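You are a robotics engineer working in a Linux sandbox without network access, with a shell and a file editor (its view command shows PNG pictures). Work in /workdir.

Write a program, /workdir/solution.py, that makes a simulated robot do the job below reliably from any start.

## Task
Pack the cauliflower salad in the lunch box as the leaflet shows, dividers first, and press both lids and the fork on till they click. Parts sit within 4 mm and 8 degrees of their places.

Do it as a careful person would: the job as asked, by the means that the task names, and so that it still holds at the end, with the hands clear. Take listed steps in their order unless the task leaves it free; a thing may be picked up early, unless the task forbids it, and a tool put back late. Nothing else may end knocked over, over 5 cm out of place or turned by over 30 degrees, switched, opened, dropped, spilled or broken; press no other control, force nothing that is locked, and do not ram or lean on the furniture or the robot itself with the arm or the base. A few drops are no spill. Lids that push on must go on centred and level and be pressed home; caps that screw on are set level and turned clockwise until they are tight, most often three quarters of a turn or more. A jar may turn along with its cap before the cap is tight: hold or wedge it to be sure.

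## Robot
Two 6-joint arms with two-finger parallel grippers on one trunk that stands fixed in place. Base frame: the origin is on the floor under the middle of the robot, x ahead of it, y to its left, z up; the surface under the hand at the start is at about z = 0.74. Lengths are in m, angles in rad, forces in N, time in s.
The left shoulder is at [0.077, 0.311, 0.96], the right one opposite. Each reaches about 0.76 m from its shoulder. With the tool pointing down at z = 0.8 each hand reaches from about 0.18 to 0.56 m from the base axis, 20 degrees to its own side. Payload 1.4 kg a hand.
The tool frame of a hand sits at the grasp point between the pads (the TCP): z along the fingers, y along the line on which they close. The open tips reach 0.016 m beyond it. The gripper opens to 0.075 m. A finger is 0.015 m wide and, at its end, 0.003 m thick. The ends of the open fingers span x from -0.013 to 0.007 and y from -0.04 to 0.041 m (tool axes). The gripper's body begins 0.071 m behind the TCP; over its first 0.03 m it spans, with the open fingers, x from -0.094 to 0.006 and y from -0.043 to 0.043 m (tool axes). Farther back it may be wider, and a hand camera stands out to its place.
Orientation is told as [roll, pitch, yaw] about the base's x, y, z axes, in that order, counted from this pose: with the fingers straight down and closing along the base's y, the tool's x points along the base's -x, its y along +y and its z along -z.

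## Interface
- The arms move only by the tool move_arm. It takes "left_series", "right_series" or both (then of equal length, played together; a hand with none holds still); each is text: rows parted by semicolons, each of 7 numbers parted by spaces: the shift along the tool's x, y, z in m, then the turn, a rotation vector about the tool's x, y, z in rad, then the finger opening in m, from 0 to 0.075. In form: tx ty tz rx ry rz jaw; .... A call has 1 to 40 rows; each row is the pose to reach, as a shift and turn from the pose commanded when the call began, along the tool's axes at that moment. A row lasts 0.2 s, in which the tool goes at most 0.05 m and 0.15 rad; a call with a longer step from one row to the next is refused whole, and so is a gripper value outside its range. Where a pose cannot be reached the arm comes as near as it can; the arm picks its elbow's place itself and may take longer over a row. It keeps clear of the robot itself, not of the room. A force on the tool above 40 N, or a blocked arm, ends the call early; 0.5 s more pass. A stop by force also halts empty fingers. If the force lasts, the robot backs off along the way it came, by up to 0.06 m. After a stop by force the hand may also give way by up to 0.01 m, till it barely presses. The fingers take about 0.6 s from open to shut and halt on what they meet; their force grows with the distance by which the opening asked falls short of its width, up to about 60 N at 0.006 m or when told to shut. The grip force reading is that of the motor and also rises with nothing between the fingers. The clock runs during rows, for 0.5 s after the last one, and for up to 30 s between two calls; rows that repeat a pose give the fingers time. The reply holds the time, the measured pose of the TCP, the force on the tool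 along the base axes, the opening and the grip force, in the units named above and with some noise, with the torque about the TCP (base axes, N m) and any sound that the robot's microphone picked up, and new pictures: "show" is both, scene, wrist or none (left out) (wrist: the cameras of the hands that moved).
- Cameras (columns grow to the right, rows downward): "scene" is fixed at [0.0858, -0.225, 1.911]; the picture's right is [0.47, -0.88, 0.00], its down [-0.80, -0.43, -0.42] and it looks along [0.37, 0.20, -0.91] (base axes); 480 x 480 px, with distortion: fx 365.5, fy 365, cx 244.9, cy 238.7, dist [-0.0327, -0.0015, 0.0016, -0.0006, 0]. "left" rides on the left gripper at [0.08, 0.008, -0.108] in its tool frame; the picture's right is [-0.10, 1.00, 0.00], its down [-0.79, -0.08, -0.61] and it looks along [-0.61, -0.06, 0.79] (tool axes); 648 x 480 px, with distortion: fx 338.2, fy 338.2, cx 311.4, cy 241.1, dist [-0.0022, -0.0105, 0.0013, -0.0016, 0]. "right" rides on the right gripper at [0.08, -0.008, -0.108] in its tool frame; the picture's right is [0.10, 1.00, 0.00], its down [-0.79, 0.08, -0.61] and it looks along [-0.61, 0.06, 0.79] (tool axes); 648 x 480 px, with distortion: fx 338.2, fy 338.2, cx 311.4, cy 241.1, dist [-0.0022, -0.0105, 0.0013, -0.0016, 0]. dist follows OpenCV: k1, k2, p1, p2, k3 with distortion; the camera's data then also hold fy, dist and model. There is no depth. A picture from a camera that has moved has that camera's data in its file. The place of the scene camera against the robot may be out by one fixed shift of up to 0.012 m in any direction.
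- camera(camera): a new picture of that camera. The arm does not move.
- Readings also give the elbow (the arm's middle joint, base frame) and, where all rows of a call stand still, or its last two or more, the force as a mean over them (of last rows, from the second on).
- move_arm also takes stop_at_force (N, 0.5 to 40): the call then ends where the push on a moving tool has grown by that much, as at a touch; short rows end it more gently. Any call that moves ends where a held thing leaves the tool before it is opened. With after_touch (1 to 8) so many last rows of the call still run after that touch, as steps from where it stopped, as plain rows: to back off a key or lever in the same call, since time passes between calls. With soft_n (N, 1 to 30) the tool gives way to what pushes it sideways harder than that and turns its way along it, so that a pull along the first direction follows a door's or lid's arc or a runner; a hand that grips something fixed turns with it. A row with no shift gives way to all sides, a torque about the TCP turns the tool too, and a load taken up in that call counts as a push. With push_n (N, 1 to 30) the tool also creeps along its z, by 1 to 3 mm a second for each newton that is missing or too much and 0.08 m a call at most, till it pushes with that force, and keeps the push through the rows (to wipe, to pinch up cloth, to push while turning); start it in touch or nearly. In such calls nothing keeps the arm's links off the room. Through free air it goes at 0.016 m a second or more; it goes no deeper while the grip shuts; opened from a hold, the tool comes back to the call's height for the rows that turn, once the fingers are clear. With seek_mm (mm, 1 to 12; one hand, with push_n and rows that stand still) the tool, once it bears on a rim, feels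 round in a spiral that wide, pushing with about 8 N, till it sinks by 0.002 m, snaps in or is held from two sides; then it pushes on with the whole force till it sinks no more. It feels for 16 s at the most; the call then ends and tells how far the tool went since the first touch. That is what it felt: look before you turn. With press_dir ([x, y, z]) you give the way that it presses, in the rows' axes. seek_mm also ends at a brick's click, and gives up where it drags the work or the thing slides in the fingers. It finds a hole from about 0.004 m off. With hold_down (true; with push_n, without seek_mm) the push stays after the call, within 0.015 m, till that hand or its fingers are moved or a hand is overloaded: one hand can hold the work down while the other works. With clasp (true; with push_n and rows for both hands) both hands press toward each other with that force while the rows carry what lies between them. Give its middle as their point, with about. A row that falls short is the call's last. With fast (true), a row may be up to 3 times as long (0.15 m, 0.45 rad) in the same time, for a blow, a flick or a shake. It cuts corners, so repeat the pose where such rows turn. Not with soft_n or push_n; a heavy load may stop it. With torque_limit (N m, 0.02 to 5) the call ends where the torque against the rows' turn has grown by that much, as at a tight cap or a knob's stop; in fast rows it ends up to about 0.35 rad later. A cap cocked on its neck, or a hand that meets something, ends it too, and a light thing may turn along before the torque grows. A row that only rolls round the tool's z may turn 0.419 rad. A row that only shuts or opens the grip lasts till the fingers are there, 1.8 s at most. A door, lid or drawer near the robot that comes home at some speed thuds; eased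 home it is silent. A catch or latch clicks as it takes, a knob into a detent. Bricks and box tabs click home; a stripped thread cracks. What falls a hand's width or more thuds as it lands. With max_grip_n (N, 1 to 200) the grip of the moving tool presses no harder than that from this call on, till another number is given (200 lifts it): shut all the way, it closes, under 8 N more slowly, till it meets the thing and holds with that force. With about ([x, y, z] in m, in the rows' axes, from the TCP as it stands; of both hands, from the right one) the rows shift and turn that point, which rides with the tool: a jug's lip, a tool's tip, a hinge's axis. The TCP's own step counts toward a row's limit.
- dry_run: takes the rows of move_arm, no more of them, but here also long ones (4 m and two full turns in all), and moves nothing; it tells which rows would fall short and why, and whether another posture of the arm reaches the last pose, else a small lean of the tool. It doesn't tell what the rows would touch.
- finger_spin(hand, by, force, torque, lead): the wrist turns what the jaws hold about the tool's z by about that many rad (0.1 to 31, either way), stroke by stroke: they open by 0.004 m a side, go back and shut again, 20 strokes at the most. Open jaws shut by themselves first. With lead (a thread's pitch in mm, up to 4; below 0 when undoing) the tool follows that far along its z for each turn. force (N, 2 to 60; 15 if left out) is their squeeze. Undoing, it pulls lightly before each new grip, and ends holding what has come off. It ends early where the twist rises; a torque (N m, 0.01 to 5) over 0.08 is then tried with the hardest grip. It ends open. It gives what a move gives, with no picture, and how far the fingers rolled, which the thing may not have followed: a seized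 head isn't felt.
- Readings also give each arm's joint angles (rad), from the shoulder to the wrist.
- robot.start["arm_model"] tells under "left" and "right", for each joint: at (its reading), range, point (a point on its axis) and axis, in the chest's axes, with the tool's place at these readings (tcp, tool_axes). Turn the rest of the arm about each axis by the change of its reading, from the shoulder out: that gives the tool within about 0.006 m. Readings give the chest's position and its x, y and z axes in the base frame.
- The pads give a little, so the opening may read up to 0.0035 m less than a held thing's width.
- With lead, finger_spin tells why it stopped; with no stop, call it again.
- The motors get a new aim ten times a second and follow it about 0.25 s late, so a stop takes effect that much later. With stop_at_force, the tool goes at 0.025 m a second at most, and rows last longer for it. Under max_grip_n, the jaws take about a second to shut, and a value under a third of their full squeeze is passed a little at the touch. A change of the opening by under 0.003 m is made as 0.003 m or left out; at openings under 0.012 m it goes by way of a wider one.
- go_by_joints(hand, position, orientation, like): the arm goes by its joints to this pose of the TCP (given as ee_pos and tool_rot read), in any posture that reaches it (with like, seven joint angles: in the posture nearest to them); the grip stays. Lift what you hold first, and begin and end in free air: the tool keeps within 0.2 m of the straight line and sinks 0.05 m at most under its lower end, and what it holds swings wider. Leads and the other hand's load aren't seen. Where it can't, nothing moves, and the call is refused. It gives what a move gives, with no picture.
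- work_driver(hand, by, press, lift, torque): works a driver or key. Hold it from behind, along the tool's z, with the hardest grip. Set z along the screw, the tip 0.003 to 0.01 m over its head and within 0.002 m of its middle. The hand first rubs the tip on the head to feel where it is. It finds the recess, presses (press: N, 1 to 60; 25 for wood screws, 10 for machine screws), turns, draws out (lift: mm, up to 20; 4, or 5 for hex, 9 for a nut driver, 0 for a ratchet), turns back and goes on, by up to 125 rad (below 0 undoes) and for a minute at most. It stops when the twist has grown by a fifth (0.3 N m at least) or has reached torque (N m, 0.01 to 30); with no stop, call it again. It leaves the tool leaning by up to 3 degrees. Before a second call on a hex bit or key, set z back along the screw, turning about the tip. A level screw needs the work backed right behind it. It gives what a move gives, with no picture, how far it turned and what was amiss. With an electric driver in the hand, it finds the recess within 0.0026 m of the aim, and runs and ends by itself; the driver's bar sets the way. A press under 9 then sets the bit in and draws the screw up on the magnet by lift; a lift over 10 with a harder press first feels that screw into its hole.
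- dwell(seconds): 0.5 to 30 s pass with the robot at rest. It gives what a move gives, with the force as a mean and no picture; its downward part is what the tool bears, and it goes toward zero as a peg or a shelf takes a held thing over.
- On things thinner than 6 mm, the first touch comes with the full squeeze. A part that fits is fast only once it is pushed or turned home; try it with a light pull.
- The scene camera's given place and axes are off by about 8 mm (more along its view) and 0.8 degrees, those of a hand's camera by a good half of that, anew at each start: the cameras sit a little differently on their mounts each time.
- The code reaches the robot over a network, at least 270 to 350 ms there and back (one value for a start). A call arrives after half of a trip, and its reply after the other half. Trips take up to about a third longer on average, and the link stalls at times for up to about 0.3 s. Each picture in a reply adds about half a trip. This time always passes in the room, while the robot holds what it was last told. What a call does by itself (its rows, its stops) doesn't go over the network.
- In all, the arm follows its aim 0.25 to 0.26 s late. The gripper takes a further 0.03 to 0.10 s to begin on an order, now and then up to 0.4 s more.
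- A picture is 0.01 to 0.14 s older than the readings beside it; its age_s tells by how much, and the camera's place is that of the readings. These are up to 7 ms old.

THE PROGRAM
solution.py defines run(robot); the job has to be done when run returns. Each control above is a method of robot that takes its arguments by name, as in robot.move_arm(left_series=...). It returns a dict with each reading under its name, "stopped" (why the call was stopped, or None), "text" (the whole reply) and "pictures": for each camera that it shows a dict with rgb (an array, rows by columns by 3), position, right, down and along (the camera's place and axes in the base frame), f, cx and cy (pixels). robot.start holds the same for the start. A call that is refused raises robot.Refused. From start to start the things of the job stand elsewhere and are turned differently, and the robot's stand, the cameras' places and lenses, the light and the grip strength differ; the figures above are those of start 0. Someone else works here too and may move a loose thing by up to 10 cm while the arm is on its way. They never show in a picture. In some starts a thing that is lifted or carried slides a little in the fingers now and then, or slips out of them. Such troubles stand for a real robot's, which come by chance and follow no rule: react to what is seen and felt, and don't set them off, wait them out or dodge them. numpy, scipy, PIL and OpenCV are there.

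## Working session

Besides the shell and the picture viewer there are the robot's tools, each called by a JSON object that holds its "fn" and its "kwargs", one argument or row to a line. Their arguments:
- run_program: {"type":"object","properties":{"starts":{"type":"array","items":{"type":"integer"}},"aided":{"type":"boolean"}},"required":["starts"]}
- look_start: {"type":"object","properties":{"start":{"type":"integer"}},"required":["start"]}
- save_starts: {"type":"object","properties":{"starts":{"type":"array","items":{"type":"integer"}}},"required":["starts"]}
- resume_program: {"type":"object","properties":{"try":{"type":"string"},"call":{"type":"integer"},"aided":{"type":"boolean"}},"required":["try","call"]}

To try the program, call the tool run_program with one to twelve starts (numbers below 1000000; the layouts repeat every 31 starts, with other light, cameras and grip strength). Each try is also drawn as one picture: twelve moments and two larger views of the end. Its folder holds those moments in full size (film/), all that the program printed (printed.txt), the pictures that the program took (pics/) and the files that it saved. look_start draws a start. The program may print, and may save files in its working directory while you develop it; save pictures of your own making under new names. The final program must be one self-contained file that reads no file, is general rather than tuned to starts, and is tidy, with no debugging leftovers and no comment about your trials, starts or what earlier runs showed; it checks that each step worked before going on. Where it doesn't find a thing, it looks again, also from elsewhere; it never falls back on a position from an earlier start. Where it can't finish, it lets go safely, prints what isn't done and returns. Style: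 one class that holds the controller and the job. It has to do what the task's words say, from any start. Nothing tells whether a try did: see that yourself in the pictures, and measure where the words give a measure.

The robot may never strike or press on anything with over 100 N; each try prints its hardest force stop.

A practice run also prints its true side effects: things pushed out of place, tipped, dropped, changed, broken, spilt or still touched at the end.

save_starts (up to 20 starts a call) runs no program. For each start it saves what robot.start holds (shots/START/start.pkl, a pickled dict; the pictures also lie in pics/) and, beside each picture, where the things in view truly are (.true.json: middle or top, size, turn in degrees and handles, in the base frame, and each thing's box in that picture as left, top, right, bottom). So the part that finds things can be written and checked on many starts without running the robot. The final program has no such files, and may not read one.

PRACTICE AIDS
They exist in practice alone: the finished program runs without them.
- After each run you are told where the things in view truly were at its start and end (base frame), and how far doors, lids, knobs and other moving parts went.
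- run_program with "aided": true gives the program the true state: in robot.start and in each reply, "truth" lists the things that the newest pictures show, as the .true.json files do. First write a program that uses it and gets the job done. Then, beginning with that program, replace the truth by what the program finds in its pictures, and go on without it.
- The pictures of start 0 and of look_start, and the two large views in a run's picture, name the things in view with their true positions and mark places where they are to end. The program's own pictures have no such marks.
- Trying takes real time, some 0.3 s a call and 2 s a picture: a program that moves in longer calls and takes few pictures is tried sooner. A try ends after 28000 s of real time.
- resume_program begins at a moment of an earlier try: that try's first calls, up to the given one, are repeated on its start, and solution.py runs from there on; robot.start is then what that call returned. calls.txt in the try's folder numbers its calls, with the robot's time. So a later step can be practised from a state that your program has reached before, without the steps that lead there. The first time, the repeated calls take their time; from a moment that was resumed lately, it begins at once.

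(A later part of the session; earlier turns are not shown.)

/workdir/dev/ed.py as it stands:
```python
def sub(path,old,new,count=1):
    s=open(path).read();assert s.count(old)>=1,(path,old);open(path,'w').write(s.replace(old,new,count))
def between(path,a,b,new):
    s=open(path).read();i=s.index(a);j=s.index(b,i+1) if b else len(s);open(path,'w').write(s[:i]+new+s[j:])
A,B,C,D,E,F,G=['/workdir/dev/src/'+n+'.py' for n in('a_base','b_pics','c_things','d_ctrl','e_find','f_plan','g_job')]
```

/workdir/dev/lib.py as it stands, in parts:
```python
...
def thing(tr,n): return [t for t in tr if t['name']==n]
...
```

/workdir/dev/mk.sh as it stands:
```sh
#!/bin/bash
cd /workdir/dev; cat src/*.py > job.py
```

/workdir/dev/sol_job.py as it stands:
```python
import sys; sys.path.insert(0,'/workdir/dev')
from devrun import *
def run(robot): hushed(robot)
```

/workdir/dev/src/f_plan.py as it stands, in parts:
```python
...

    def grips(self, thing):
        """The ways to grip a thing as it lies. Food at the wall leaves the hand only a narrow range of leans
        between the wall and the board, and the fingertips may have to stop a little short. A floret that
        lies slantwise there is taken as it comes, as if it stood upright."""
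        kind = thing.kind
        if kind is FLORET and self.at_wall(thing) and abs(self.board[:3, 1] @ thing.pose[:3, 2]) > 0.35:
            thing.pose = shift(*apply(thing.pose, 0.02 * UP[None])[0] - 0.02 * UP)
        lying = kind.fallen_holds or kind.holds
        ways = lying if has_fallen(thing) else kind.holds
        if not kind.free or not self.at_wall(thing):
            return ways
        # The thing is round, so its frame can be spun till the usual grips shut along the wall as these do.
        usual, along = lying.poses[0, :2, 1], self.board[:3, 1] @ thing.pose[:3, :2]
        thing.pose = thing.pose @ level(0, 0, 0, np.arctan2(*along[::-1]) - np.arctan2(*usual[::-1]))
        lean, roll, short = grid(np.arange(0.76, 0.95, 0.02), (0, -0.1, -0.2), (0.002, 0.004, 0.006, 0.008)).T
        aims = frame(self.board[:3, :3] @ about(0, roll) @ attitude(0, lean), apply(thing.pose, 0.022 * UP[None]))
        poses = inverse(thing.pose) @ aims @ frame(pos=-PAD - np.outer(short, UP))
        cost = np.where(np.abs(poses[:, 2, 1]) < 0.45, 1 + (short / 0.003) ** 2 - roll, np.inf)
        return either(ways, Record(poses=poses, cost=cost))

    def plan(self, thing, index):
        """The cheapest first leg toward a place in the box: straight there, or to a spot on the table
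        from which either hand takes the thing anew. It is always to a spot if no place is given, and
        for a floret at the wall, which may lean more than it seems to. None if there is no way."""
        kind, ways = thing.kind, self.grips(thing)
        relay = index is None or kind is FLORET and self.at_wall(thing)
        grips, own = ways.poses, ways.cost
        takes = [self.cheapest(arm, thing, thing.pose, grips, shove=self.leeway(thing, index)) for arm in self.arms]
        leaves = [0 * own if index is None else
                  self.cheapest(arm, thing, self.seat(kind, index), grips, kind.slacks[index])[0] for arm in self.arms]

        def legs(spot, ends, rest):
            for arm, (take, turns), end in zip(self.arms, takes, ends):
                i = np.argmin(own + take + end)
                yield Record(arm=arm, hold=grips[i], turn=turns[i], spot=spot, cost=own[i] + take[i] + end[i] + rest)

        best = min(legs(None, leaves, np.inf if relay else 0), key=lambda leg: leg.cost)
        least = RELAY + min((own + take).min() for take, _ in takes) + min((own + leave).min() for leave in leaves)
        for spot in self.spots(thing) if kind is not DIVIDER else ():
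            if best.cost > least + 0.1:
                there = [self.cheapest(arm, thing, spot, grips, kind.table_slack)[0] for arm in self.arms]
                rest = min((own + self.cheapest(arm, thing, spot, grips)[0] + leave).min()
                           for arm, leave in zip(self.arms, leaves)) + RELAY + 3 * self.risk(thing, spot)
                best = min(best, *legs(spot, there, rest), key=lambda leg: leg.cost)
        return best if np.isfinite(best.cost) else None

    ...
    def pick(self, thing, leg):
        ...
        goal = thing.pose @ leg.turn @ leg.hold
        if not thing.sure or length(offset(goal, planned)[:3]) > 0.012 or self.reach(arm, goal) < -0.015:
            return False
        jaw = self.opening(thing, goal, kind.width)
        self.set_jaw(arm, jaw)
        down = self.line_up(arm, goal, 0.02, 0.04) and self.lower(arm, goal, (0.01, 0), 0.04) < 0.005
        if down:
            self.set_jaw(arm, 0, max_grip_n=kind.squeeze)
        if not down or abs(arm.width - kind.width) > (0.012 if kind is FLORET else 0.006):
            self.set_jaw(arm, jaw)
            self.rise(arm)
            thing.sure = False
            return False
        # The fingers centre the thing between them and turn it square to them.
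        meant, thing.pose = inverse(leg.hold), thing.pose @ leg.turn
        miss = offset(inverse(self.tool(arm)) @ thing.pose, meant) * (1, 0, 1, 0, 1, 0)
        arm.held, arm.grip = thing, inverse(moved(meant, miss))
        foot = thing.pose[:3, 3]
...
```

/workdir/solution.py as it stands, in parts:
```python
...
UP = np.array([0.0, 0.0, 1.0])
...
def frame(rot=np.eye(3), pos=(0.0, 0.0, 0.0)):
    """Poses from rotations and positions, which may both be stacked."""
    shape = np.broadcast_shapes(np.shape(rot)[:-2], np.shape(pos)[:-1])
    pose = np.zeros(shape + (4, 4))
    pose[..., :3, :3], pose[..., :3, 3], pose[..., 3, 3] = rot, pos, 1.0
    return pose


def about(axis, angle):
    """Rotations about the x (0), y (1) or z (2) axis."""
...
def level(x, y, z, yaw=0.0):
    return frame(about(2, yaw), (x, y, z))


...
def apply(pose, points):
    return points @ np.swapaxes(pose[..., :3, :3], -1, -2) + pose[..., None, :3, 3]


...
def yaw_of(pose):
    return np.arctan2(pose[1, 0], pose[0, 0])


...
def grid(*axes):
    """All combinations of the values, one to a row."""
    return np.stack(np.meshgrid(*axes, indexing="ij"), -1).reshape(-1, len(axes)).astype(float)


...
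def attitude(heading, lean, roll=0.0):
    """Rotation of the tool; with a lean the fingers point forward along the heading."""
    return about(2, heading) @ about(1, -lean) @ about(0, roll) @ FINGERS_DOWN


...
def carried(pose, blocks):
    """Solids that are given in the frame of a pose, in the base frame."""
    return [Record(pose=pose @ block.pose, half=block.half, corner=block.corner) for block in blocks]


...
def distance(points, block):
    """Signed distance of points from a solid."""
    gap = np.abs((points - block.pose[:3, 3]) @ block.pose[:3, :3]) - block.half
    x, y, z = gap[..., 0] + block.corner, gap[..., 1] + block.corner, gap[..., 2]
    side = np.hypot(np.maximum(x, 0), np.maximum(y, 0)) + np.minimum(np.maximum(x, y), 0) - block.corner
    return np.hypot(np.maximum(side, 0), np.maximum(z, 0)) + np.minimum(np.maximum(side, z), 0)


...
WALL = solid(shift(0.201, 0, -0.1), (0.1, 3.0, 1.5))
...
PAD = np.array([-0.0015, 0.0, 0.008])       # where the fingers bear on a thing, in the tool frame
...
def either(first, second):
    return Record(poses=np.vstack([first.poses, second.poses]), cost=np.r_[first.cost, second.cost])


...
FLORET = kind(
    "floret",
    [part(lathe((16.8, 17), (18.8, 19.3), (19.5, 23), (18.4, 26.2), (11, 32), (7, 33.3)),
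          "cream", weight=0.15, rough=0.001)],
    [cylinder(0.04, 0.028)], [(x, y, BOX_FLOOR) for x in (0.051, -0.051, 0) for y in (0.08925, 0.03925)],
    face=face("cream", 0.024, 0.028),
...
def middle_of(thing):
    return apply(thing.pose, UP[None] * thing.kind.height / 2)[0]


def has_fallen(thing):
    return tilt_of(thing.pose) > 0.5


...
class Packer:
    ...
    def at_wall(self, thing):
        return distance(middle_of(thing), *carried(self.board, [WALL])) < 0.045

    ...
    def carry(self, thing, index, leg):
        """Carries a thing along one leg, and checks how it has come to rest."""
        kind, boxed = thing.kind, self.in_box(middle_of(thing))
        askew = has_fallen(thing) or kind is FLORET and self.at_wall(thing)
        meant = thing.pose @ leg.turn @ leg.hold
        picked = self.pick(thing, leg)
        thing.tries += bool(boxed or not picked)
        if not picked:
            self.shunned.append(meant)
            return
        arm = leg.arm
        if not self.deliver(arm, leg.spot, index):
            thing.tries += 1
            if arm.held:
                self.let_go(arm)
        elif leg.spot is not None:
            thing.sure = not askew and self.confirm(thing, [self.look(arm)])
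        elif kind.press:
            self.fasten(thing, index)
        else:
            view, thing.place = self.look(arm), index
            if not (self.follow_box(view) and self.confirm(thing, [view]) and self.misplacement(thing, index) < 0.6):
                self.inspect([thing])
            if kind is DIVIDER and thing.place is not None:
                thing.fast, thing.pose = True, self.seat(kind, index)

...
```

```bash
cd /workdir/dev; cat > e_.py <<'E'
from ed import *
between(F,'    def grips(self, thing):','    def plan(self, thing, index):','''    def grips(self, thing):
        """The ways to grip a thing as it lies. Food at the wall is taken as it comes, as if it stood upright.
        It leaves the hand only a narrow range of leans, and the fingertips may have to stop a little short."""
        kind = thing.kind
        if not self.at_wall(thing):
            return kind.fallen_holds if has_fallen(thing) and kind.fallen_holds else kind.holds
        thing.pose = level(*apply(thing.pose, 0.02 * UP[None])[0] - 0.02 * UP, yaw_of(self.board))
        lean, roll, short = grid(np.arange(0.76, 0.95, 0.02), (0, -0.1, -0.2), (0.002, 0.004, 0.006, 0.008)).T
        poses = frame(about(0, roll) @ attitude(0, lean), 0.022 * UP) @ frame(pos=-PAD - np.outer(short, UP))
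        return either(kind.holds, Record(poses=poses, cost=(short / 0.003) ** 2 - roll), 1.0)

''')
s=open(F).read();print(s.count('    def plan(self, thing, index):'))
sub(F,'''        for a floret at the wall, which may lean more than it seems to. None if there is no way."""
        kind, ways = thing.kind, self.grips(thing)
        relay = index is None or kind is FLORET and self.at_wall(thing)
''','''        for food at the wall, which may lie askew. None if there is no way."""
        kind, walled = thing.kind, self.at_wall(thing)
        askew, ways = walled or has_fallen(thing), self.grips(thing)
''')
sub(F,'''                yield Record(arm=arm, hold=grips[i], turn=turns[i], spot=spot, cost=own[i] + take[i] + end[i] + rest)
''','''                yield Record(arm=arm, hold=grips[i], turn=turns[i], spot=spot, askew=askew,
                             cost=own[i] + take[i] + end[i] + rest)
''')
sub(F,'np.inf if relay else 0)','np.inf if index is None or walled else 0)')
sub(F,'''        if not down or abs(arm.width - kind.width) > (0.012 if kind is FLORET else 0.006):
''','''        narrower = 0.02 if self.at_wall(thing) else 0.01 if kind is FLORET else 0.006
        if not down or not -narrower < arm.width - kind.width < 0.006:
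''')
sub(G,'''        askew = has_fallen(thing) or kind is FLORET and self.at_wall(thing)
''','')
sub(G,'not askew and','not leg.askew and')
sub(E,'''        return distance(middle_of(thing), *carried(self.board, [WALL])) < 0.045''','''        return thing.kind.free and distance(middle_of(thing), *carried(self.board, [WALL])) < 0.045''')
E
python e_.py; ./mk.sh; grep -n "def grips" -A32 src/f_plan.py | head -50; cp sol_job.py ../solution.py
```

```text
1
79:    def grips(self, thing):
80-        """The ways to grip a thing as it lies. Food at the wall is taken as it comes, as if it stood upright.
81-        It leaves the hand only a narrow range of leans, and the fingertips may have to stop a little short."""
82-        kind = thing.kind
83-        if not self.at_wall(thing):
84-            return kind.fallen_holds if has_fallen(thing) and kind.fallen_holds else kind.holds
85-        thing.pose = level(*apply(thing.pose, 0.02 * UP[None])[0] - 0.02 * UP, yaw_of(self.board))
86-        lean, roll, short = grid(np.arange(0.76, 0.95, 0.02), (0, -0.1, -0.2), (0.002, 0.004, 0.006, 0.008)).T
87-        poses = frame(about(0, roll) @ attitude(0, lean), 0.022 * UP) @ frame(pos=-PAD - np.outer(short, UP))
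88-        return either(kind.holds, Record(poses=poses, cost=(short / 0.003) ** 2 - roll), 1.0)
89-
90-    def plan(self, thing, index):
91-        """The cheapest first leg toward a place in the box: straight there, or to a spot on the table
92-        from which either hand takes the thing anew. It is always to a spot if no place is given, and
93-        for food at the wall, which may lie askew. None if there is no way."""
94-        kind, walled = thing.kind, self.at_wall(thing)
95-        askew, ways = walled or has_fallen(thing), self.grips(thing)
96-        grips, own = ways.poses, ways.cost
97-        takes = [self.cheapest(arm, thing, thing.pose, grips, shove=self.leeway(thing, index)) for arm in self.arms]
98-        leaves = [0 * own if index is None else
99-                  self.cheapest(arm, thing, self.seat(kind, index), grips, kind.slacks[index])[0] for arm in self.arms]
100-
101-        def legs(spot, ends, rest):
102-            for arm, (take, turns), end in zip(self.arms, takes, ends):
103-                i = np.argmin(own + take + end)
104-                yield Record(arm=arm, hold=grips[i], turn=turns[i], spot=spot, askew=askew,
105-                             cost=own[i] + take[i] + end[i] + rest)
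106-
107-        best = min(legs(None, leaves, np.inf if index is None or walled else 0), key=lambda leg: leg.cost)
108-        least = RELAY + min((own + take).min() for take, _ in takes) + min((own + leave).min() for leave in leaves)
109-        for spot in self.spots(thing) if kind is not DIVIDER else ():
110-            if best.cost > least + 0.1:
111-                there = [self.cheapest(arm, thing, spot, grips, kind.table_slack)[0] for arm in self.arms]
```

{"fn": "run_program", "kwargs": {
  "starts": [30,61,92,123],
  "aided": true
}}

```text
start 30: the program ran to its end; ended at 2921 s after 1217 calls; force stops 0; side effects: none; picture: runs/066_start30/film.png
truly, at the start (base frame, m): lunch box middle [0.603, -0.028, 0.765], turned -90.0 degrees; divider middle [0.463, -0.278, 0.767], turned -91.0 degrees; divider middle [0.507, -0.278, 0.767], turned -91.0 degrees; raw floret middle [0.455, 0.08, 0.757], turned -133.0 degrees; raw floret middle [0.46, 0.446, 0.757], turned 170.0 degrees; raw floret middle [0.724, 0.479, 0.757], turned 180.0 degrees; raw floret middle [0.634, 0.369, 0.765], turned -82.0 degrees; raw floret middle [0.524, 0.484, 0.757], turned 104.0 degrees; raw floret middle [0.566, 0.385, 0.765], turned -135.0 degrees; cucumber chunk middle [0.572, 0.231, 0.76], turned -90.0 degrees; cucumber chunk middle [0.583, 0.139, 0.752], turned -115.0 degrees; cucumber chunk middle [0.566, 0.303, 0.76], turned -159.0 degrees; sweet corn cup middle [0.473, 0.174, 0.759], turned -131.0 degrees; dressing pot middle [0.483, 0.275, 0.758], turned -79.0 degrees; dressing pot lid middle [0.455, 0.363, 0.746], turned -88.0 degrees; lunch box lid middle [0.673, -0.378, 0.754], turned -86.0 degrees
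truly, at the end (base frame, m): lunch box middle [0.601, -0.026, 0.765], turned -90.0 degrees; divider middle [0.601, -0.072, 0.766], turned 180.0 degrees; divider middle [0.602, -0.015, 0.766], turned 180.0 degrees; raw floret middle [0.653, 0.062, 0.761], turned -105.0 degrees; raw floret middle [0.431, 0.1, 0.757], turned -144.0 degrees; raw floret middle [0.429, 0.04, 0.757], turned 80.0 degrees; raw floret middle [0.652, 0.012, 0.761], turned -128.0 degrees; raw floret middle [0.469, 0.0, 0.757], turned 61.0 degrees; raw floret middle [0.543, 0.063, 0.76], turned -165.0 degrees; cucumber chunk middle [0.572, 0.231, 0.76], turned -90.0 degrees; cucumber chunk middle [0.583, 0.139, 0.752], turned -115.0 degrees; cucumber chunk middle [0.566, 0.303, 0.76], turned -159.0 degrees; sweet corn cup middle [0.473, 0.174, 0.759], turned -131.0 degrees; dressing pot middle [0.483, 0.275, 0.758], turned -79.0 degrees; dressing pot lid middle [0.455, 0.363, 0.746], turned -88.0 degrees; lunch box lid middle [0.673, -0.378, 0.754], turned -86.0 degrees
{'PICK FAILED': 1, 'NO PLAN': 35, 'SLIDE': 20, 'SURVEY': 1, 'left the tool': 1, 'STUDY': 23}
Stopped: a floret is not in its place
Not done: floret, cucumber chunk, corn cup, dressing pot, dressing pot lid, lunch box lid, fork
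1217 END 2138 405

start 61: the program ran to its end; ended at 2593 s after 988 calls; force stops 0; side effects: none; picture: runs/066_start61/film.png
truly, at the start (base frame, m): lunch box middle [0.603, -0.028, 0.765], turned -90.0 degrees; divider middle [0.463, -0.277, 0.767], turned -91.0 degrees; divider middle [0.507, -0.278, 0.767], turned -91.0 degrees; raw floret middle [0.455, 0.08, 0.757], turned -133.0 degrees; raw floret middle [0.46, 0.446, 0.757], turned 170.0 degrees; raw floret middle [0.724, 0.479, 0.757], turned 180.0 degrees; raw floret middle [0.634, 0.37, 0.765], turned -82.0 degrees; raw floret middle [0.523, 0.485, 0.757], turned 104.0 degrees; raw floret middle [0.566, 0.385, 0.765], turned -135.0 degrees; cucumber chunk middle [0.572, 0.231, 0.76], turned -90.0 degrees; cucumber chunk middle [0.583, 0.139, 0.752], turned -115.0 degrees; cucumber chunk middle [0.566, 0.303, 0.76], turned -159.0 degrees; sweet corn cup middle [0.473, 0.174, 0.759], turned -131.0 degrees; dressing pot middle [0.483, 0.275, 0.758], turned -79.0 degrees; dressing pot lid middle [0.454, 0.363, 0.746], turned -88.0 degrees; lunch box lid middle [0.673, -0.378, 0.754], turned -86.0 degrees
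truly, at the end (base frame, m): lunch box middle [0.616, -0.032, 0.765], turned -94.0 degrees; divider middle [0.612, -0.078, 0.766], turned 176.0 degrees; divider middle [0.616, -0.021, 0.766], turned 176.0 degrees; raw floret middle [0.676, 0.001, 0.761], turned 95.0 degrees; raw floret middle [0.62, 0.055, 0.761], turned 33.0 degrees; raw floret middle [0.567, 0.01, 0.761], turned -155.0 degrees; raw floret middle [0.67, 0.054, 0.761], turned -131.0 degrees; raw floret middle [0.568, 0.061, 0.761], turned 41.0 degrees; raw floret middle [0.428, 0.019, 0.757], turned -41.0 degrees; cucumber chunk middle [0.572, 0.231, 0.76], turned -90.0 degrees; cucumber chunk middle [0.59, 0.139, 0.752], turned -115.0 degrees; cucumber chunk middle [0.566, 0.303, 0.76], turned -159.0 degrees; sweet corn cup middle [0.473, 0.174, 0.759], turned -131.0 degrees; dressing pot middle [0.483, 0.275, 0.758], turned -79.0 degrees; dressing pot lid middle [0.454, 0.363, 0.746], turned -88.0 degrees; lunch box lid middle [0.673, -0.378, 0.754], turned -86.0 degrees
{'PUT FAILED': 3, 'PICK FAILED': 2, 'NO PLAN': 27, 'SLIDE': 13, 'SURVEY': 3, 'left the tool': 1, 'STUDY': 35}
Stopped: a floret is not in its place
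Not done: floret, cucumber chunk, corn cup, dressing pot, dressing pot lid, lunch box lid, fork
988 END 1813 328

start 92: the program ran to its end; ended at 1680 s after 734 calls; force stops 0; side effects: none; picture: runs/066_start92/film.png
truly, at the start (base frame, m): lunch box middle [0.603, -0.028, 0.765], turned -90.0 degrees; divider middle [0.463, -0.278, 0.767], turned -91.0 degrees; divider middle [0.507, -0.278, 0.767], turned -91.0 degrees; raw floret middle [0.455, 0.08, 0.757], turned -133.0 degrees; raw floret middle [0.46, 0.446, 0.757], turned 170.0 degrees; raw floret middle [0.724, 0.479, 0.757], turned 180.0 degrees; raw floret middle [0.634, 0.369, 0.765], turned -82.0 degrees; raw floret middle [0.524, 0.484, 0.757], turned 104.0 degrees; raw floret middle [0.566, 0.385, 0.765], turned -135.0 degrees; cucumber chunk middle [0.572, 0.231, 0.76], turned -90.0 degrees; cucumber chunk middle [0.583, 0.139, 0.752], turned -115.0 degrees; cucumber chunk middle [0.566, 0.303, 0.76], turned -159.0 degrees; sweet corn cup middle [0.473, 0.174, 0.759], turned -131.0 degrees; dressing pot middle [0.483, 0.275, 0.758], turned -79.0 degrees; dressing pot lid middle [0.455, 0.363, 0.746], turned -88.0 degrees; lunch box lid middle [0.673, -0.378, 0.754], turned -86.0 degrees
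truly, at the end (base frame, m): lunch box middle [0.602, -0.027, 0.765], turned -90.0 degrees; divider middle [0.602, -0.073, 0.766], turned 180.0 degrees; divider middle [0.603, -0.015, 0.766], turned 180.0 degrees; raw floret middle [0.654, 0.062, 0.761], turned -104.0 degrees; raw floret middle [0.549, 0.013, 0.761], turned 50.0 degrees; raw floret middle [0.602, 0.014, 0.761], turned -75.0 degrees; raw floret middle [0.652, 0.013, 0.761], turned -127.0 degrees; raw floret middle [0.603, 0.062, 0.761], turned 16.0 degrees; raw floret middle [0.551, 0.064, 0.761], turned -179.0 degrees; cucumber chunk middle [0.552, -0.044, 0.756], turned -45.0 degrees; cucumber chunk middle [0.658, -0.043, 0.756], turned -105.0 degrees; cucumber chunk middle [0.606, -0.042, 0.756], turned -101.0 degrees; sweet corn cup middle [0.473, 0.174, 0.759], turned -131.0 degrees; dressing pot middle [0.483, 0.275, 0.758], turned -79.0 degrees; dressing pot lid middle [0.455, 0.363, 0.746], turned -88.0 degrees; lunch box lid middle [0.673, -0.378, 0.754], turned -86.0 degrees
{'NO PLAN': 28, 'SLIDE': 70, 'SURVEY': 1, 'STUDY': 19}
Stopped: a cucumber chunk is not in its place
Not done: cucumber chunk, corn cup, dressing pot, dressing pot lid, lunch box lid, fork
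734 END 1179 125

start 123: the program ran to its end; ended at 2606 s after 1046 calls; force stops 0; side effects: none; picture: runs/066_start123/film.png
truly, at the start (base frame, m): lunch box middle [0.603, -0.028, 0.765], turned -90.0 degrees; divider middle [0.463, -0.277, 0.767], turned -91.0 degrees; divider middle [0.507, -0.278, 0.767], turned -91.0 degrees; raw floret middle [0.455, 0.08, 0.757], turned -133.0 degrees; raw floret middle [0.46, 0.446, 0.757], turned 170.0 degrees; raw floret middle [0.724, 0.479, 0.757], turned 180.0 degrees; raw floret middle [0.634, 0.37, 0.765], turned -82.0 degrees; raw floret middle [0.523, 0.485, 0.757], turned 104.0 degrees; raw floret middle [0.566, 0.385, 0.765], turned -135.0 degrees; cucumber chunk middle [0.572, 0.231, 0.76], turned -90.0 degrees; cucumber chunk middle [0.583, 0.139, 0.752], turned -115.0 degrees; cucumber chunk middle [0.566, 0.303, 0.76], turned -159.0 degrees; sweet corn cup middle [0.473, 0.174, 0.759], turned -131.0 degrees; dressing pot middle [0.483, 0.275, 0.758], turned -79.0 degrees; dressing pot lid middle [0.454, 0.363, 0.746], turned -88.0 degrees; lunch box lid middle [0.673, -0.378, 0.754], turned -86.0 degrees
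truly, at the end (base frame, m): lunch box middle [0.587, -0.059, 0.765], turned -90.0 degrees; divider middle [0.588, -0.105, 0.766], turned 0.0 degrees; divider middle [0.588, -0.048, 0.766], turned -180.0 degrees; raw floret middle [0.637, 0.03, 0.761], turned -150.0 degrees; raw floret middle [0.535, -0.021, 0.761], turned 49.0 degrees; raw floret middle [0.588, -0.021, 0.761], turned 104.0 degrees; raw floret middle [0.64, -0.02, 0.761], turned -127.0 degrees; raw floret middle [0.588, 0.029, 0.761], turned -1.0 degrees; raw floret middle [0.536, 0.031, 0.761], turned -148.0 degrees; cucumber chunk middle [0.537, -0.076, 0.756], turned 43.0 degrees; cucumber chunk middle [0.638, -0.075, 0.756], turned -83.0 degrees; cucumber chunk middle [0.588, -0.074, 0.756], turned 49.0 degrees; sweet corn cup middle [0.548, -0.14, 0.763], turned 5.0 degrees; dressing pot middle [0.627, -0.139, 0.762], turned -169.0 degrees; dressing pot lid middle [0.627, -0.139, 0.778], turned 138.0 degrees; lunch box lid middle [0.587, -0.059, 0.797], turned -90.0 degrees
{'NO PLAN': 10, 'SURVEY': 1, 'STUDY': 13}
Stopped: a fork is not in its place
Not done: fork
1046 END 1757 202
```

```bash
cd /workdir/dev; cp final_v2.py ../solution.py; for s in 30 61; do echo == $s; grep -n "PICK \|let go\|TRUE\|NO PLAN\|SLIDE\|FAILED\|left the\|down" ../runs/066_start$s/dev.txt | grep -v divider | cut -d: -f2- | sed 's/seen[0-9.]* d \[[^]]*\]//; s/F \[.*//' | cut -c1-125 | sed -n 7,52p; done
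```

```text
== 30
164 PICK floret [0.454 0.08 ] left cost6.0 direct
174   down [0.8, -1.0, 2.0] [0.0, -1.1, 0.2] att [-120.0, 15.0, 26.0] 
191   down [-0.5, 1.0, 1.3] [-0.6, 0.0, 0.1] att [-92.0, 14.0, 34.0] 
195   let go est[-4.2, 1.2, 1.3] t7 
198   confirm floret 1 sc0.90  est[-4.1, 0.3, -0.1] t0 TRUE[-5.4, 1.0, 0.3] t0
204   confirm floret 3 sc0.87  est[-5.5, 0.9, 0.0] t0 TRUE[-5.2, 0.8, 0.3] t0
204 NO PLAN floret [0.652 0.06  0.744] 0.3
210   studied [0.86, 0.18, 0.47, 0.4, 0.27, 0.22, 0.45, 0.51, 0.26] est[-8.9, 1.9, 2.5] t0 TRUE[-5.3, 0.9, 0.3] t0
210 PICK floret [0.645 0.062] left cost12.4 direct
212   confirm floret 1 sc0.98  est[-6.7, 4.0, 2.4] t0 TRUE[-5.2, 0.8, 0.3] t0
221   down [0.5, -0.1, -0.1] [1.9, -1.2, 1.2] att [-90.0, 30.0, 26.0] 
237   down [0.9, -0.0, 0.3] [-0.4, -0.2, 0.6] att [-78.0, 28.0, 35.0] 
238   let go est[-2.0, -0.6, 2.2] t8 
241   confirm floret 1 sc0.85  est[-1.5, -4.5, 0.2] t0 TRUE[-1.5, -6.0, 0.3] t0
247   confirm floret 3 sc0.88  est[-1.9, -6.1, 0.3] t0 TRUE[-1.1, -6.2, 0.3] t0
247 PICK floret [0.654 0.054] left cost15.1 direct
249   confirm floret 1 sc0.96  est[-1.0, -5.6, 0.2] t0 TRUE[-0.5, -6.5, 0.3] t0
260   down [-0.0, -0.9, 1.1] [1.2, -0.6, 0.9] att [-75.0, 37.0, 26.0] 
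274   down [-1.2, 0.7, -2.7] [0.3, 0.3, 0.6] att [-90.0, 36.0, 25.0] 
278   let go est[0.7, -0.2, 6.7] t0 
281   confirm floret 1 sc0.98  est[0.8, -2.0, 0.2] t0 TRUE[1.8, -3.1, 0.3] t0
281 PICK floret [0.634 0.37 ] left cost6.8 direct
290   down [-0.8, 0.8, -1.1] [-0.2, 0.1, -0.3] att [-90.0, -7.0, 26.0] 
318   down [-2.6, 0.8, -3.6] [0.3, -1.1, 0.6] att [-134.0, -7.0, 34.0] 
322   let go est[-3.3, 2.2, 6.0] t7 
325   confirm floret 1 sc0.89  est[-0.4, -0.9, 0.0] t0 TRUE[-0.1, -1.1, 0.3] t0
325 PICK floret [0.565 0.386] left cost4.9 direct
340   down [2.4, -0.3, 3.9] [1.0, -0.6, -0.4] att [45.0, 30.0, 11.0] 
362   down [1.6, -1.6, 0.3] [0.5, -0.9, 0.5] att [-0.0, 31.0, 11.0] 
366   let go est[-0.5, 0.0, 1.3] t1 
369   confirm floret 1 sc0.94  est[1.5, 0.4, 0.1] t0 TRUE[1.8, 0.6, 0.3] t0
369 PICK floret [0.461 0.447] left cost3.8 direct
382   down [1.2, 1.3, 4.9] [0.1, -0.4, 0.1] att [-45.0, 30.0, -11.0] 
406   down [-0.2, 0.3, -2.1] [0.4, -0.3, 0.5] att [-0.0, 30.0, -12.0] 
410   let go est[-0.4, 0.2, 2.3] t0 
413   confirm floret 1 sc0.92  est[0.9, -0.2, 0.1] t0 TRUE[0.8, 0.6, 0.3] t0
413 PICK floret [0.721 0.478] left cost11.3 direct
426   down [1.3, 0.4, -0.1] [0.8, -0.6, 0.3] att [0.0, 52.0, 6.0] 
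440   down [-0.2, 0.1, -1.2] [1.3, -0.3, -0.5] att [4.0, 52.0, 19.0] 
442   let go est[0.7, -1.9, 5.9] t8 
445   confirm floret 1 sc0.57  est[2.4, 0.3, 0.2] t0 TRUE[8.4, 2.8, 0.3] t0
445 PICK floret [0.524 0.486] left cost5.2 direct
454   down [-0.1, 0.2, -0.6] [0.1, 0.3, 0.2] att [120.0, -0.0, -26.0] 
472   down [-0.8, 0.4, -0.4] [-0.2, -0.3, 0.5] att [90.0, 0.0, -26.0] 
475   let go est[0.3, -0.5, 4.9] t0 
478   confirm floret 1 sc0.92  est[-3.2, 0.3, -0.1] t0 TRUE[-3.1, 0.7, 0.3] t0
== 61
162 PICK floret [0.454 0.079] left cost6.6 direct
175   down [0.3, 2.1, 4.2] [2.0, -1.2, -0.5] att [-15.0, 15.0, 26.0] 
178   PICK FAILED w 44.1
184 PICK floret [0.636 0.37 ] left cost6.9 direct
196   down [0.7, 0.5, 0.7] [0.1, -0.0, 0.2] att [-45.0, 15.0, 26.0] 
215   down [-2.0, 1.2, -0.9] [0.3, -0.9, 1.1] att [-93.0, 15.0, 34.0] 
218   let go est[-2.2, 0.7, 2.0] t8 
221   confirm floret 1 sc0.98  est[-1.3, -0.4, 0.0] t0 TRUE[-1.8, -0.8, 0.3] t0
221 PICK floret [0.568 0.386] left cost7.2 direct
230   down [-0.6, -0.3, 1.2] [0.1, -0.3, -0.1] att [-45.0, -7.0, 26.0] 
257   down [-0.7, -0.1, 1.1] [-0.5, -0.8, 0.4] att [-135.0, -7.0, 34.0] 
261   let go est[-2.1, 1.9, 7.2] t8 
264   confirm floret 1 sc0.84  est[-2.3, 1.7, -0.0] t0 TRUE[-3.2, 2.0, 0.3] t0
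270   confirm floret 3 sc0.82  est[-3.3, 2.2, -0.0] t0 TRUE[-3.4, 2.2, 0.3] t0
270 PICK floret [0.648 0.015] left cost14.7 direct
272   confirm floret 1 sc0.82  est[-3.0, 2.1, 0.1] t0 TRUE[-3.1, 1.9, 0.3] t0
280   down [0.2, -0.5, 1.3] [1.3, -1.2, 0.8] att [-75.0, 37.0, 26.0] 
305   down [0.2, -0.1, 2.7] [-0.6, -0.7, -0.5] att [-111.0, 36.0, 35.0] 
307   let go est[-2.5, 0.8, 2.1] t8 
310   confirm floret 1 sc0.72  est[-2.8, -2.7, 0.2] t0 TRUE[-3.2, -3.0, 0.3] t0
316   confirm floret 3 sc0.83  est[-3.2, -2.4, -0.1] t0 TRUE[-3.4, -2.7, 0.3] t0
316 NO PLAN floret [0.649 0.009 0.74 ] 0.5
316 NO PLAN floret [0.651 0.061 0.741] 0.5
322   studied [0.83, 0.17, 0.32, 0.51, 0.3, 0.23, 0.3, 0.38, 0.33] est[-5.6, -1.5, 2.2] t0 TRUE[-3.5, -2.7, 0.3] t0
322 NO PLAN floret [0.646 0.01  0.743] 0.0
322 NO PLAN floret [0.651 0.061 0.741] 0.5
328   studied [0.85, 0.18, 0.31, 0.54, 0.3, 0.13, 0.31, 0.38, 0.34] est[-5.6, -1.5, 2.0] t0 TRUE[-3.4, -2.7, 0.3] t0
328 NO PLAN floret [0.646 0.01  0.743] 0.0
328 NO PLAN floret [0.651 0.061 0.741] 0.6
334   studied [0.84, 0.17, 0.3, 0.51, 0.3, 0.22, 0.3, 0.38, 0.31] est[-5.6, -1.6, 1.9] t0 TRUE[-3.4, -2.7, 0.3] t0
334 NO PLAN floret [0.646 0.01  0.743] 0.0
334 NO PLAN floret [0.651 0.061 0.741] 0.5
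340   studied [0.84, 0.19, 0.32, 0.51, 0.28, 0.21, 0.3, 0.38, 0.38] est[-6.1, -1.4, 2.3] t0 TRUE[-3.4, -2.7, 0.3] t0
340 NO PLAN floret [0.646 0.01  0.743] 0.0
340 NO PLAN floret [0.651 0.061 0.741] 0.5
340 SLIDE top_strokes est[-6.1, -1.4, 2.3] t0 TRUE[-3.4, -2.7, 0.3] t0
340   NO SLIDE
346   studied [0.83, 0.18, 0.29, 0.51, 0.28, 0.22, 0.31, 0.38, 0.34] est[-6.0, -1.4, 2.2] t0 TRUE[-3.4, -2.7, 0.3] t0
346 NO PLAN floret [0.646 0.01  0.743] 0.0
346 NO PLAN floret [0.651 0.061 0.741] 0.5
346 SLIDE top_strokes est[-6.0, -1.4, 2.2] t0 TRUE[-3.4, -2.7, 0.3] t0
346   NO SLIDE
352   studied [0.85, 0.17, 0.31, 0.52, 0.3, 0.2, 0.31, 0.38, 0.38] est[-5.8, -1.6, 2.0] t0 TRUE[-3.4, -2.7, 0.3] t0
352 NO PLAN floret [0.646 0.01  0.743] 0.0
352 NO PLAN floret [0.651 0.061 0.741] 0.5
352 SLIDE top_strokes est[-5.8, -1.6, 2.0] t0 TRUE[-3.4, -2.7, 0.3] t0
```

```bash
cd /workdir/dev; grep -n "box sh\|DONE\|NO PLAN\|PRESS\|pressed" ../runs/066_start123/dev.txt | cut -d: -f2- | head -24;  python - <<'E'
import glob,re
for k in (16,7,14):
    out=[]
    for d in sorted(glob.glob('/workdir/runs/0[3-6]*_start*')):
        if int(d.split('start')[-1])%31==k:
            try: c=open(d+'/calls.txt').read().strip().split('\n')[-1].split()[0];p=open(d+'/printed.txt').read()
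            except Exception: continue
            out.append('%s:%s:%s'%(d.split('/')[-1],c,'OK' if 'is packed' in p else (re.findall('Stopped: (.*)',p) or ['part'])[0][:22]))
    print(k,out)
E
grep -n "PICK cuc" -A14 ../runs/066_start92/dev.txt | cut -d- -f2- | sed 's/seen[0-9.]* d \[[^]]*\]//; s/F \[.*//' | grep "TRUE\|SLIDE\|let go\|NO\|down" | cut -c1-130 | tail -22
```

```text
143 DONE divider
382   box sh0.09 seen0.31 d [1.6, -0.3, 2.1] -0.3 z 0.6 e [-1.0, -1.8]
556 DONE floret
735 DONE cucumber chunk
800 DONE corn cup
853 DONE dressing pot
906 PRESS dressing pot lid
923   pressed 16 True
923 DONE dressing pot lid
930 DONE floret
937 DONE cucumber chunk
961   box sh0.27 seen0.15 d [-0.2, -0.4, 1.4] -0.0 z -0.4 e [-2.5, -1.6]
967 PRESS lunch box lid
985   pressed 19 True
985 DONE lunch box lid
985 NO PLAN fork [ 0.463 -0.104  0.743] 0.0
991 NO PLAN fork [ 0.465 -0.105  0.74 ] 0.0
997 NO PLAN fork [ 0.465 -0.104  0.739] 0.0
1003 NO PLAN fork [ 0.465 -0.104  0.741] 0.0
1009 NO PLAN fork [ 0.465 -0.105  0.739] 0.0
1015 NO PLAN fork [ 0.465 -0.104  0.739] 0.0
1021 NO PLAN fork [ 0.466 -0.104  0.739] 0.0
1027 NO PLAN fork [ 0.465 -0.104  0.739] 0.0
1033 NO PLAN fork [ 0.465 -0.105  0.739] 0.0
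16 ['039_start16:1096:OK', '045_start109:1074:a cucumber chunk is no', '046_start109:1423:a fork is not in its p', '046_start140:918:a cucumber chunk is no', '049_start171:623:a divider is not in it', '050_start16:246:part', '050_start202:323:part', '050_start47:349:part', '051_start202:169:part', '051_start47:169:part', '052_start171:310:part', '052_start47:161:part', '053_start171:184:part', '053_start202:165:part', '054_start171:150:part', '055_start171:1013:OK', '056_start171:979:OK', '056_start233:873:OK', '057_start264:1016:a fork was not found']
7 ['030_start38:465:part', '031_start38:389:part', '032_start38:515:part', '035_start69:866:a fork is not in its p', '038_start100:1045:OK', '046_start131:840:OK', '047_start131:171:part', '048_start131:199:part', '049_start162:1190:OK', '050_start100:344:part', '050_start162:413:part', '050_start193:220:part', '051_start162:218:part', '052_start162:161:part', '053_start193:160:part', '055_start162:1073:OK', '056_start224:959:OK', '057_start255:968:OK']
14 ['039_start14:466:a floret is not in its', '042_start14:1176:a floret is not in its', '043_start14:890:part', '046_start138:856:OK', '049_start169:767:OK']
449   let go est[-3.0, 0.3, 17.8] t10 
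452   confirm cucumber 1 sc0.93  est[-2.5, 0.4, 0.2] t0 TRUE[-2.0, 0.1, -0.0] t0
458   confirm cucumber 3 sc0.87  est[-2.5, -0.0, -0.0] t0 TRUE[-2.0, 0.3, -0.0] t0
467   down [-0.5, -0.8, 0.3] [0.5, -0.3, 0.1] att [105.0, -19.0, 0.0] 
476   down [1.3, -1.3, 0.5] [0.9, -0.6, 0.1] att [75.0, -19.0, -0.0] 
490   down [-0.5, 0.2, 1.1] [0.6, 0.4, 0.1] att [-30.0, 22.0, 0.0] 
503   down [0.7, 0.5, 1.6] [0.4, -0.5, 0.6] att [45.0, 22.0, 0.0] 
504   let go est[-0.9, -0.2, 19.3] t0 
507   confirm cucumber 1 sc0.96  est[1.0, -0.6, 0.2] t0 TRUE[0.1, -0.2, -0.0] t0
518   down [1.1, -0.6, 0.6] [0.6, -0.0, 0.1] att [105.0, -19.0, -0.0] 
531   down [-0.2, -0.7, -0.9] [1.3, -0.9, -0.0] att [75.0, -18.0, 0.0] 
548   down [-0.1, -0.1, -0.3] [0.5, 0.5, 0.1] att [-30.0, 37.0, 0.0] 
562   down [-0.7, -0.7, -1.6] [-0.3, -0.2, -0.3] att [60.0, 37.0, 0.0] 
566   let go est[2.2, 0.7, 21.9] t0 
569   confirm cucumber 1 sc0.88  est[3.2, 0.6, 0.4] t0 TRUE[3.1, 1.2, -0.0] t0
575   confirm cucumber 3 sc0.78  est[3.7, 0.6, -0.1] t0 TRUE[3.1, 1.2, -0.0] t0
575 NO PLAN cucumber chunk [ 0.603 -0.045  0.741] 0.6
575 SLIDE side_strokes est[3.7, 0.6, -0.1] t0 TRUE[3.1, 1.2, -0.0] t0
575   NO SLIDE
575 SLIDE top_strokes est[3.7, 0.6, -0.1] t0 TRUE[3.1, 1.2, -0.0] t0
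578   confirm cucumber 1 sc0.81  est[3.3, 0.7, 0.2] t0 TRUE[3.1, 1.2, -0.0] t0
585   down [3.4, 1.7, 11.9] [0.4, -1.5, 0.3] att [10.0, 33.0, -0.0] 
```

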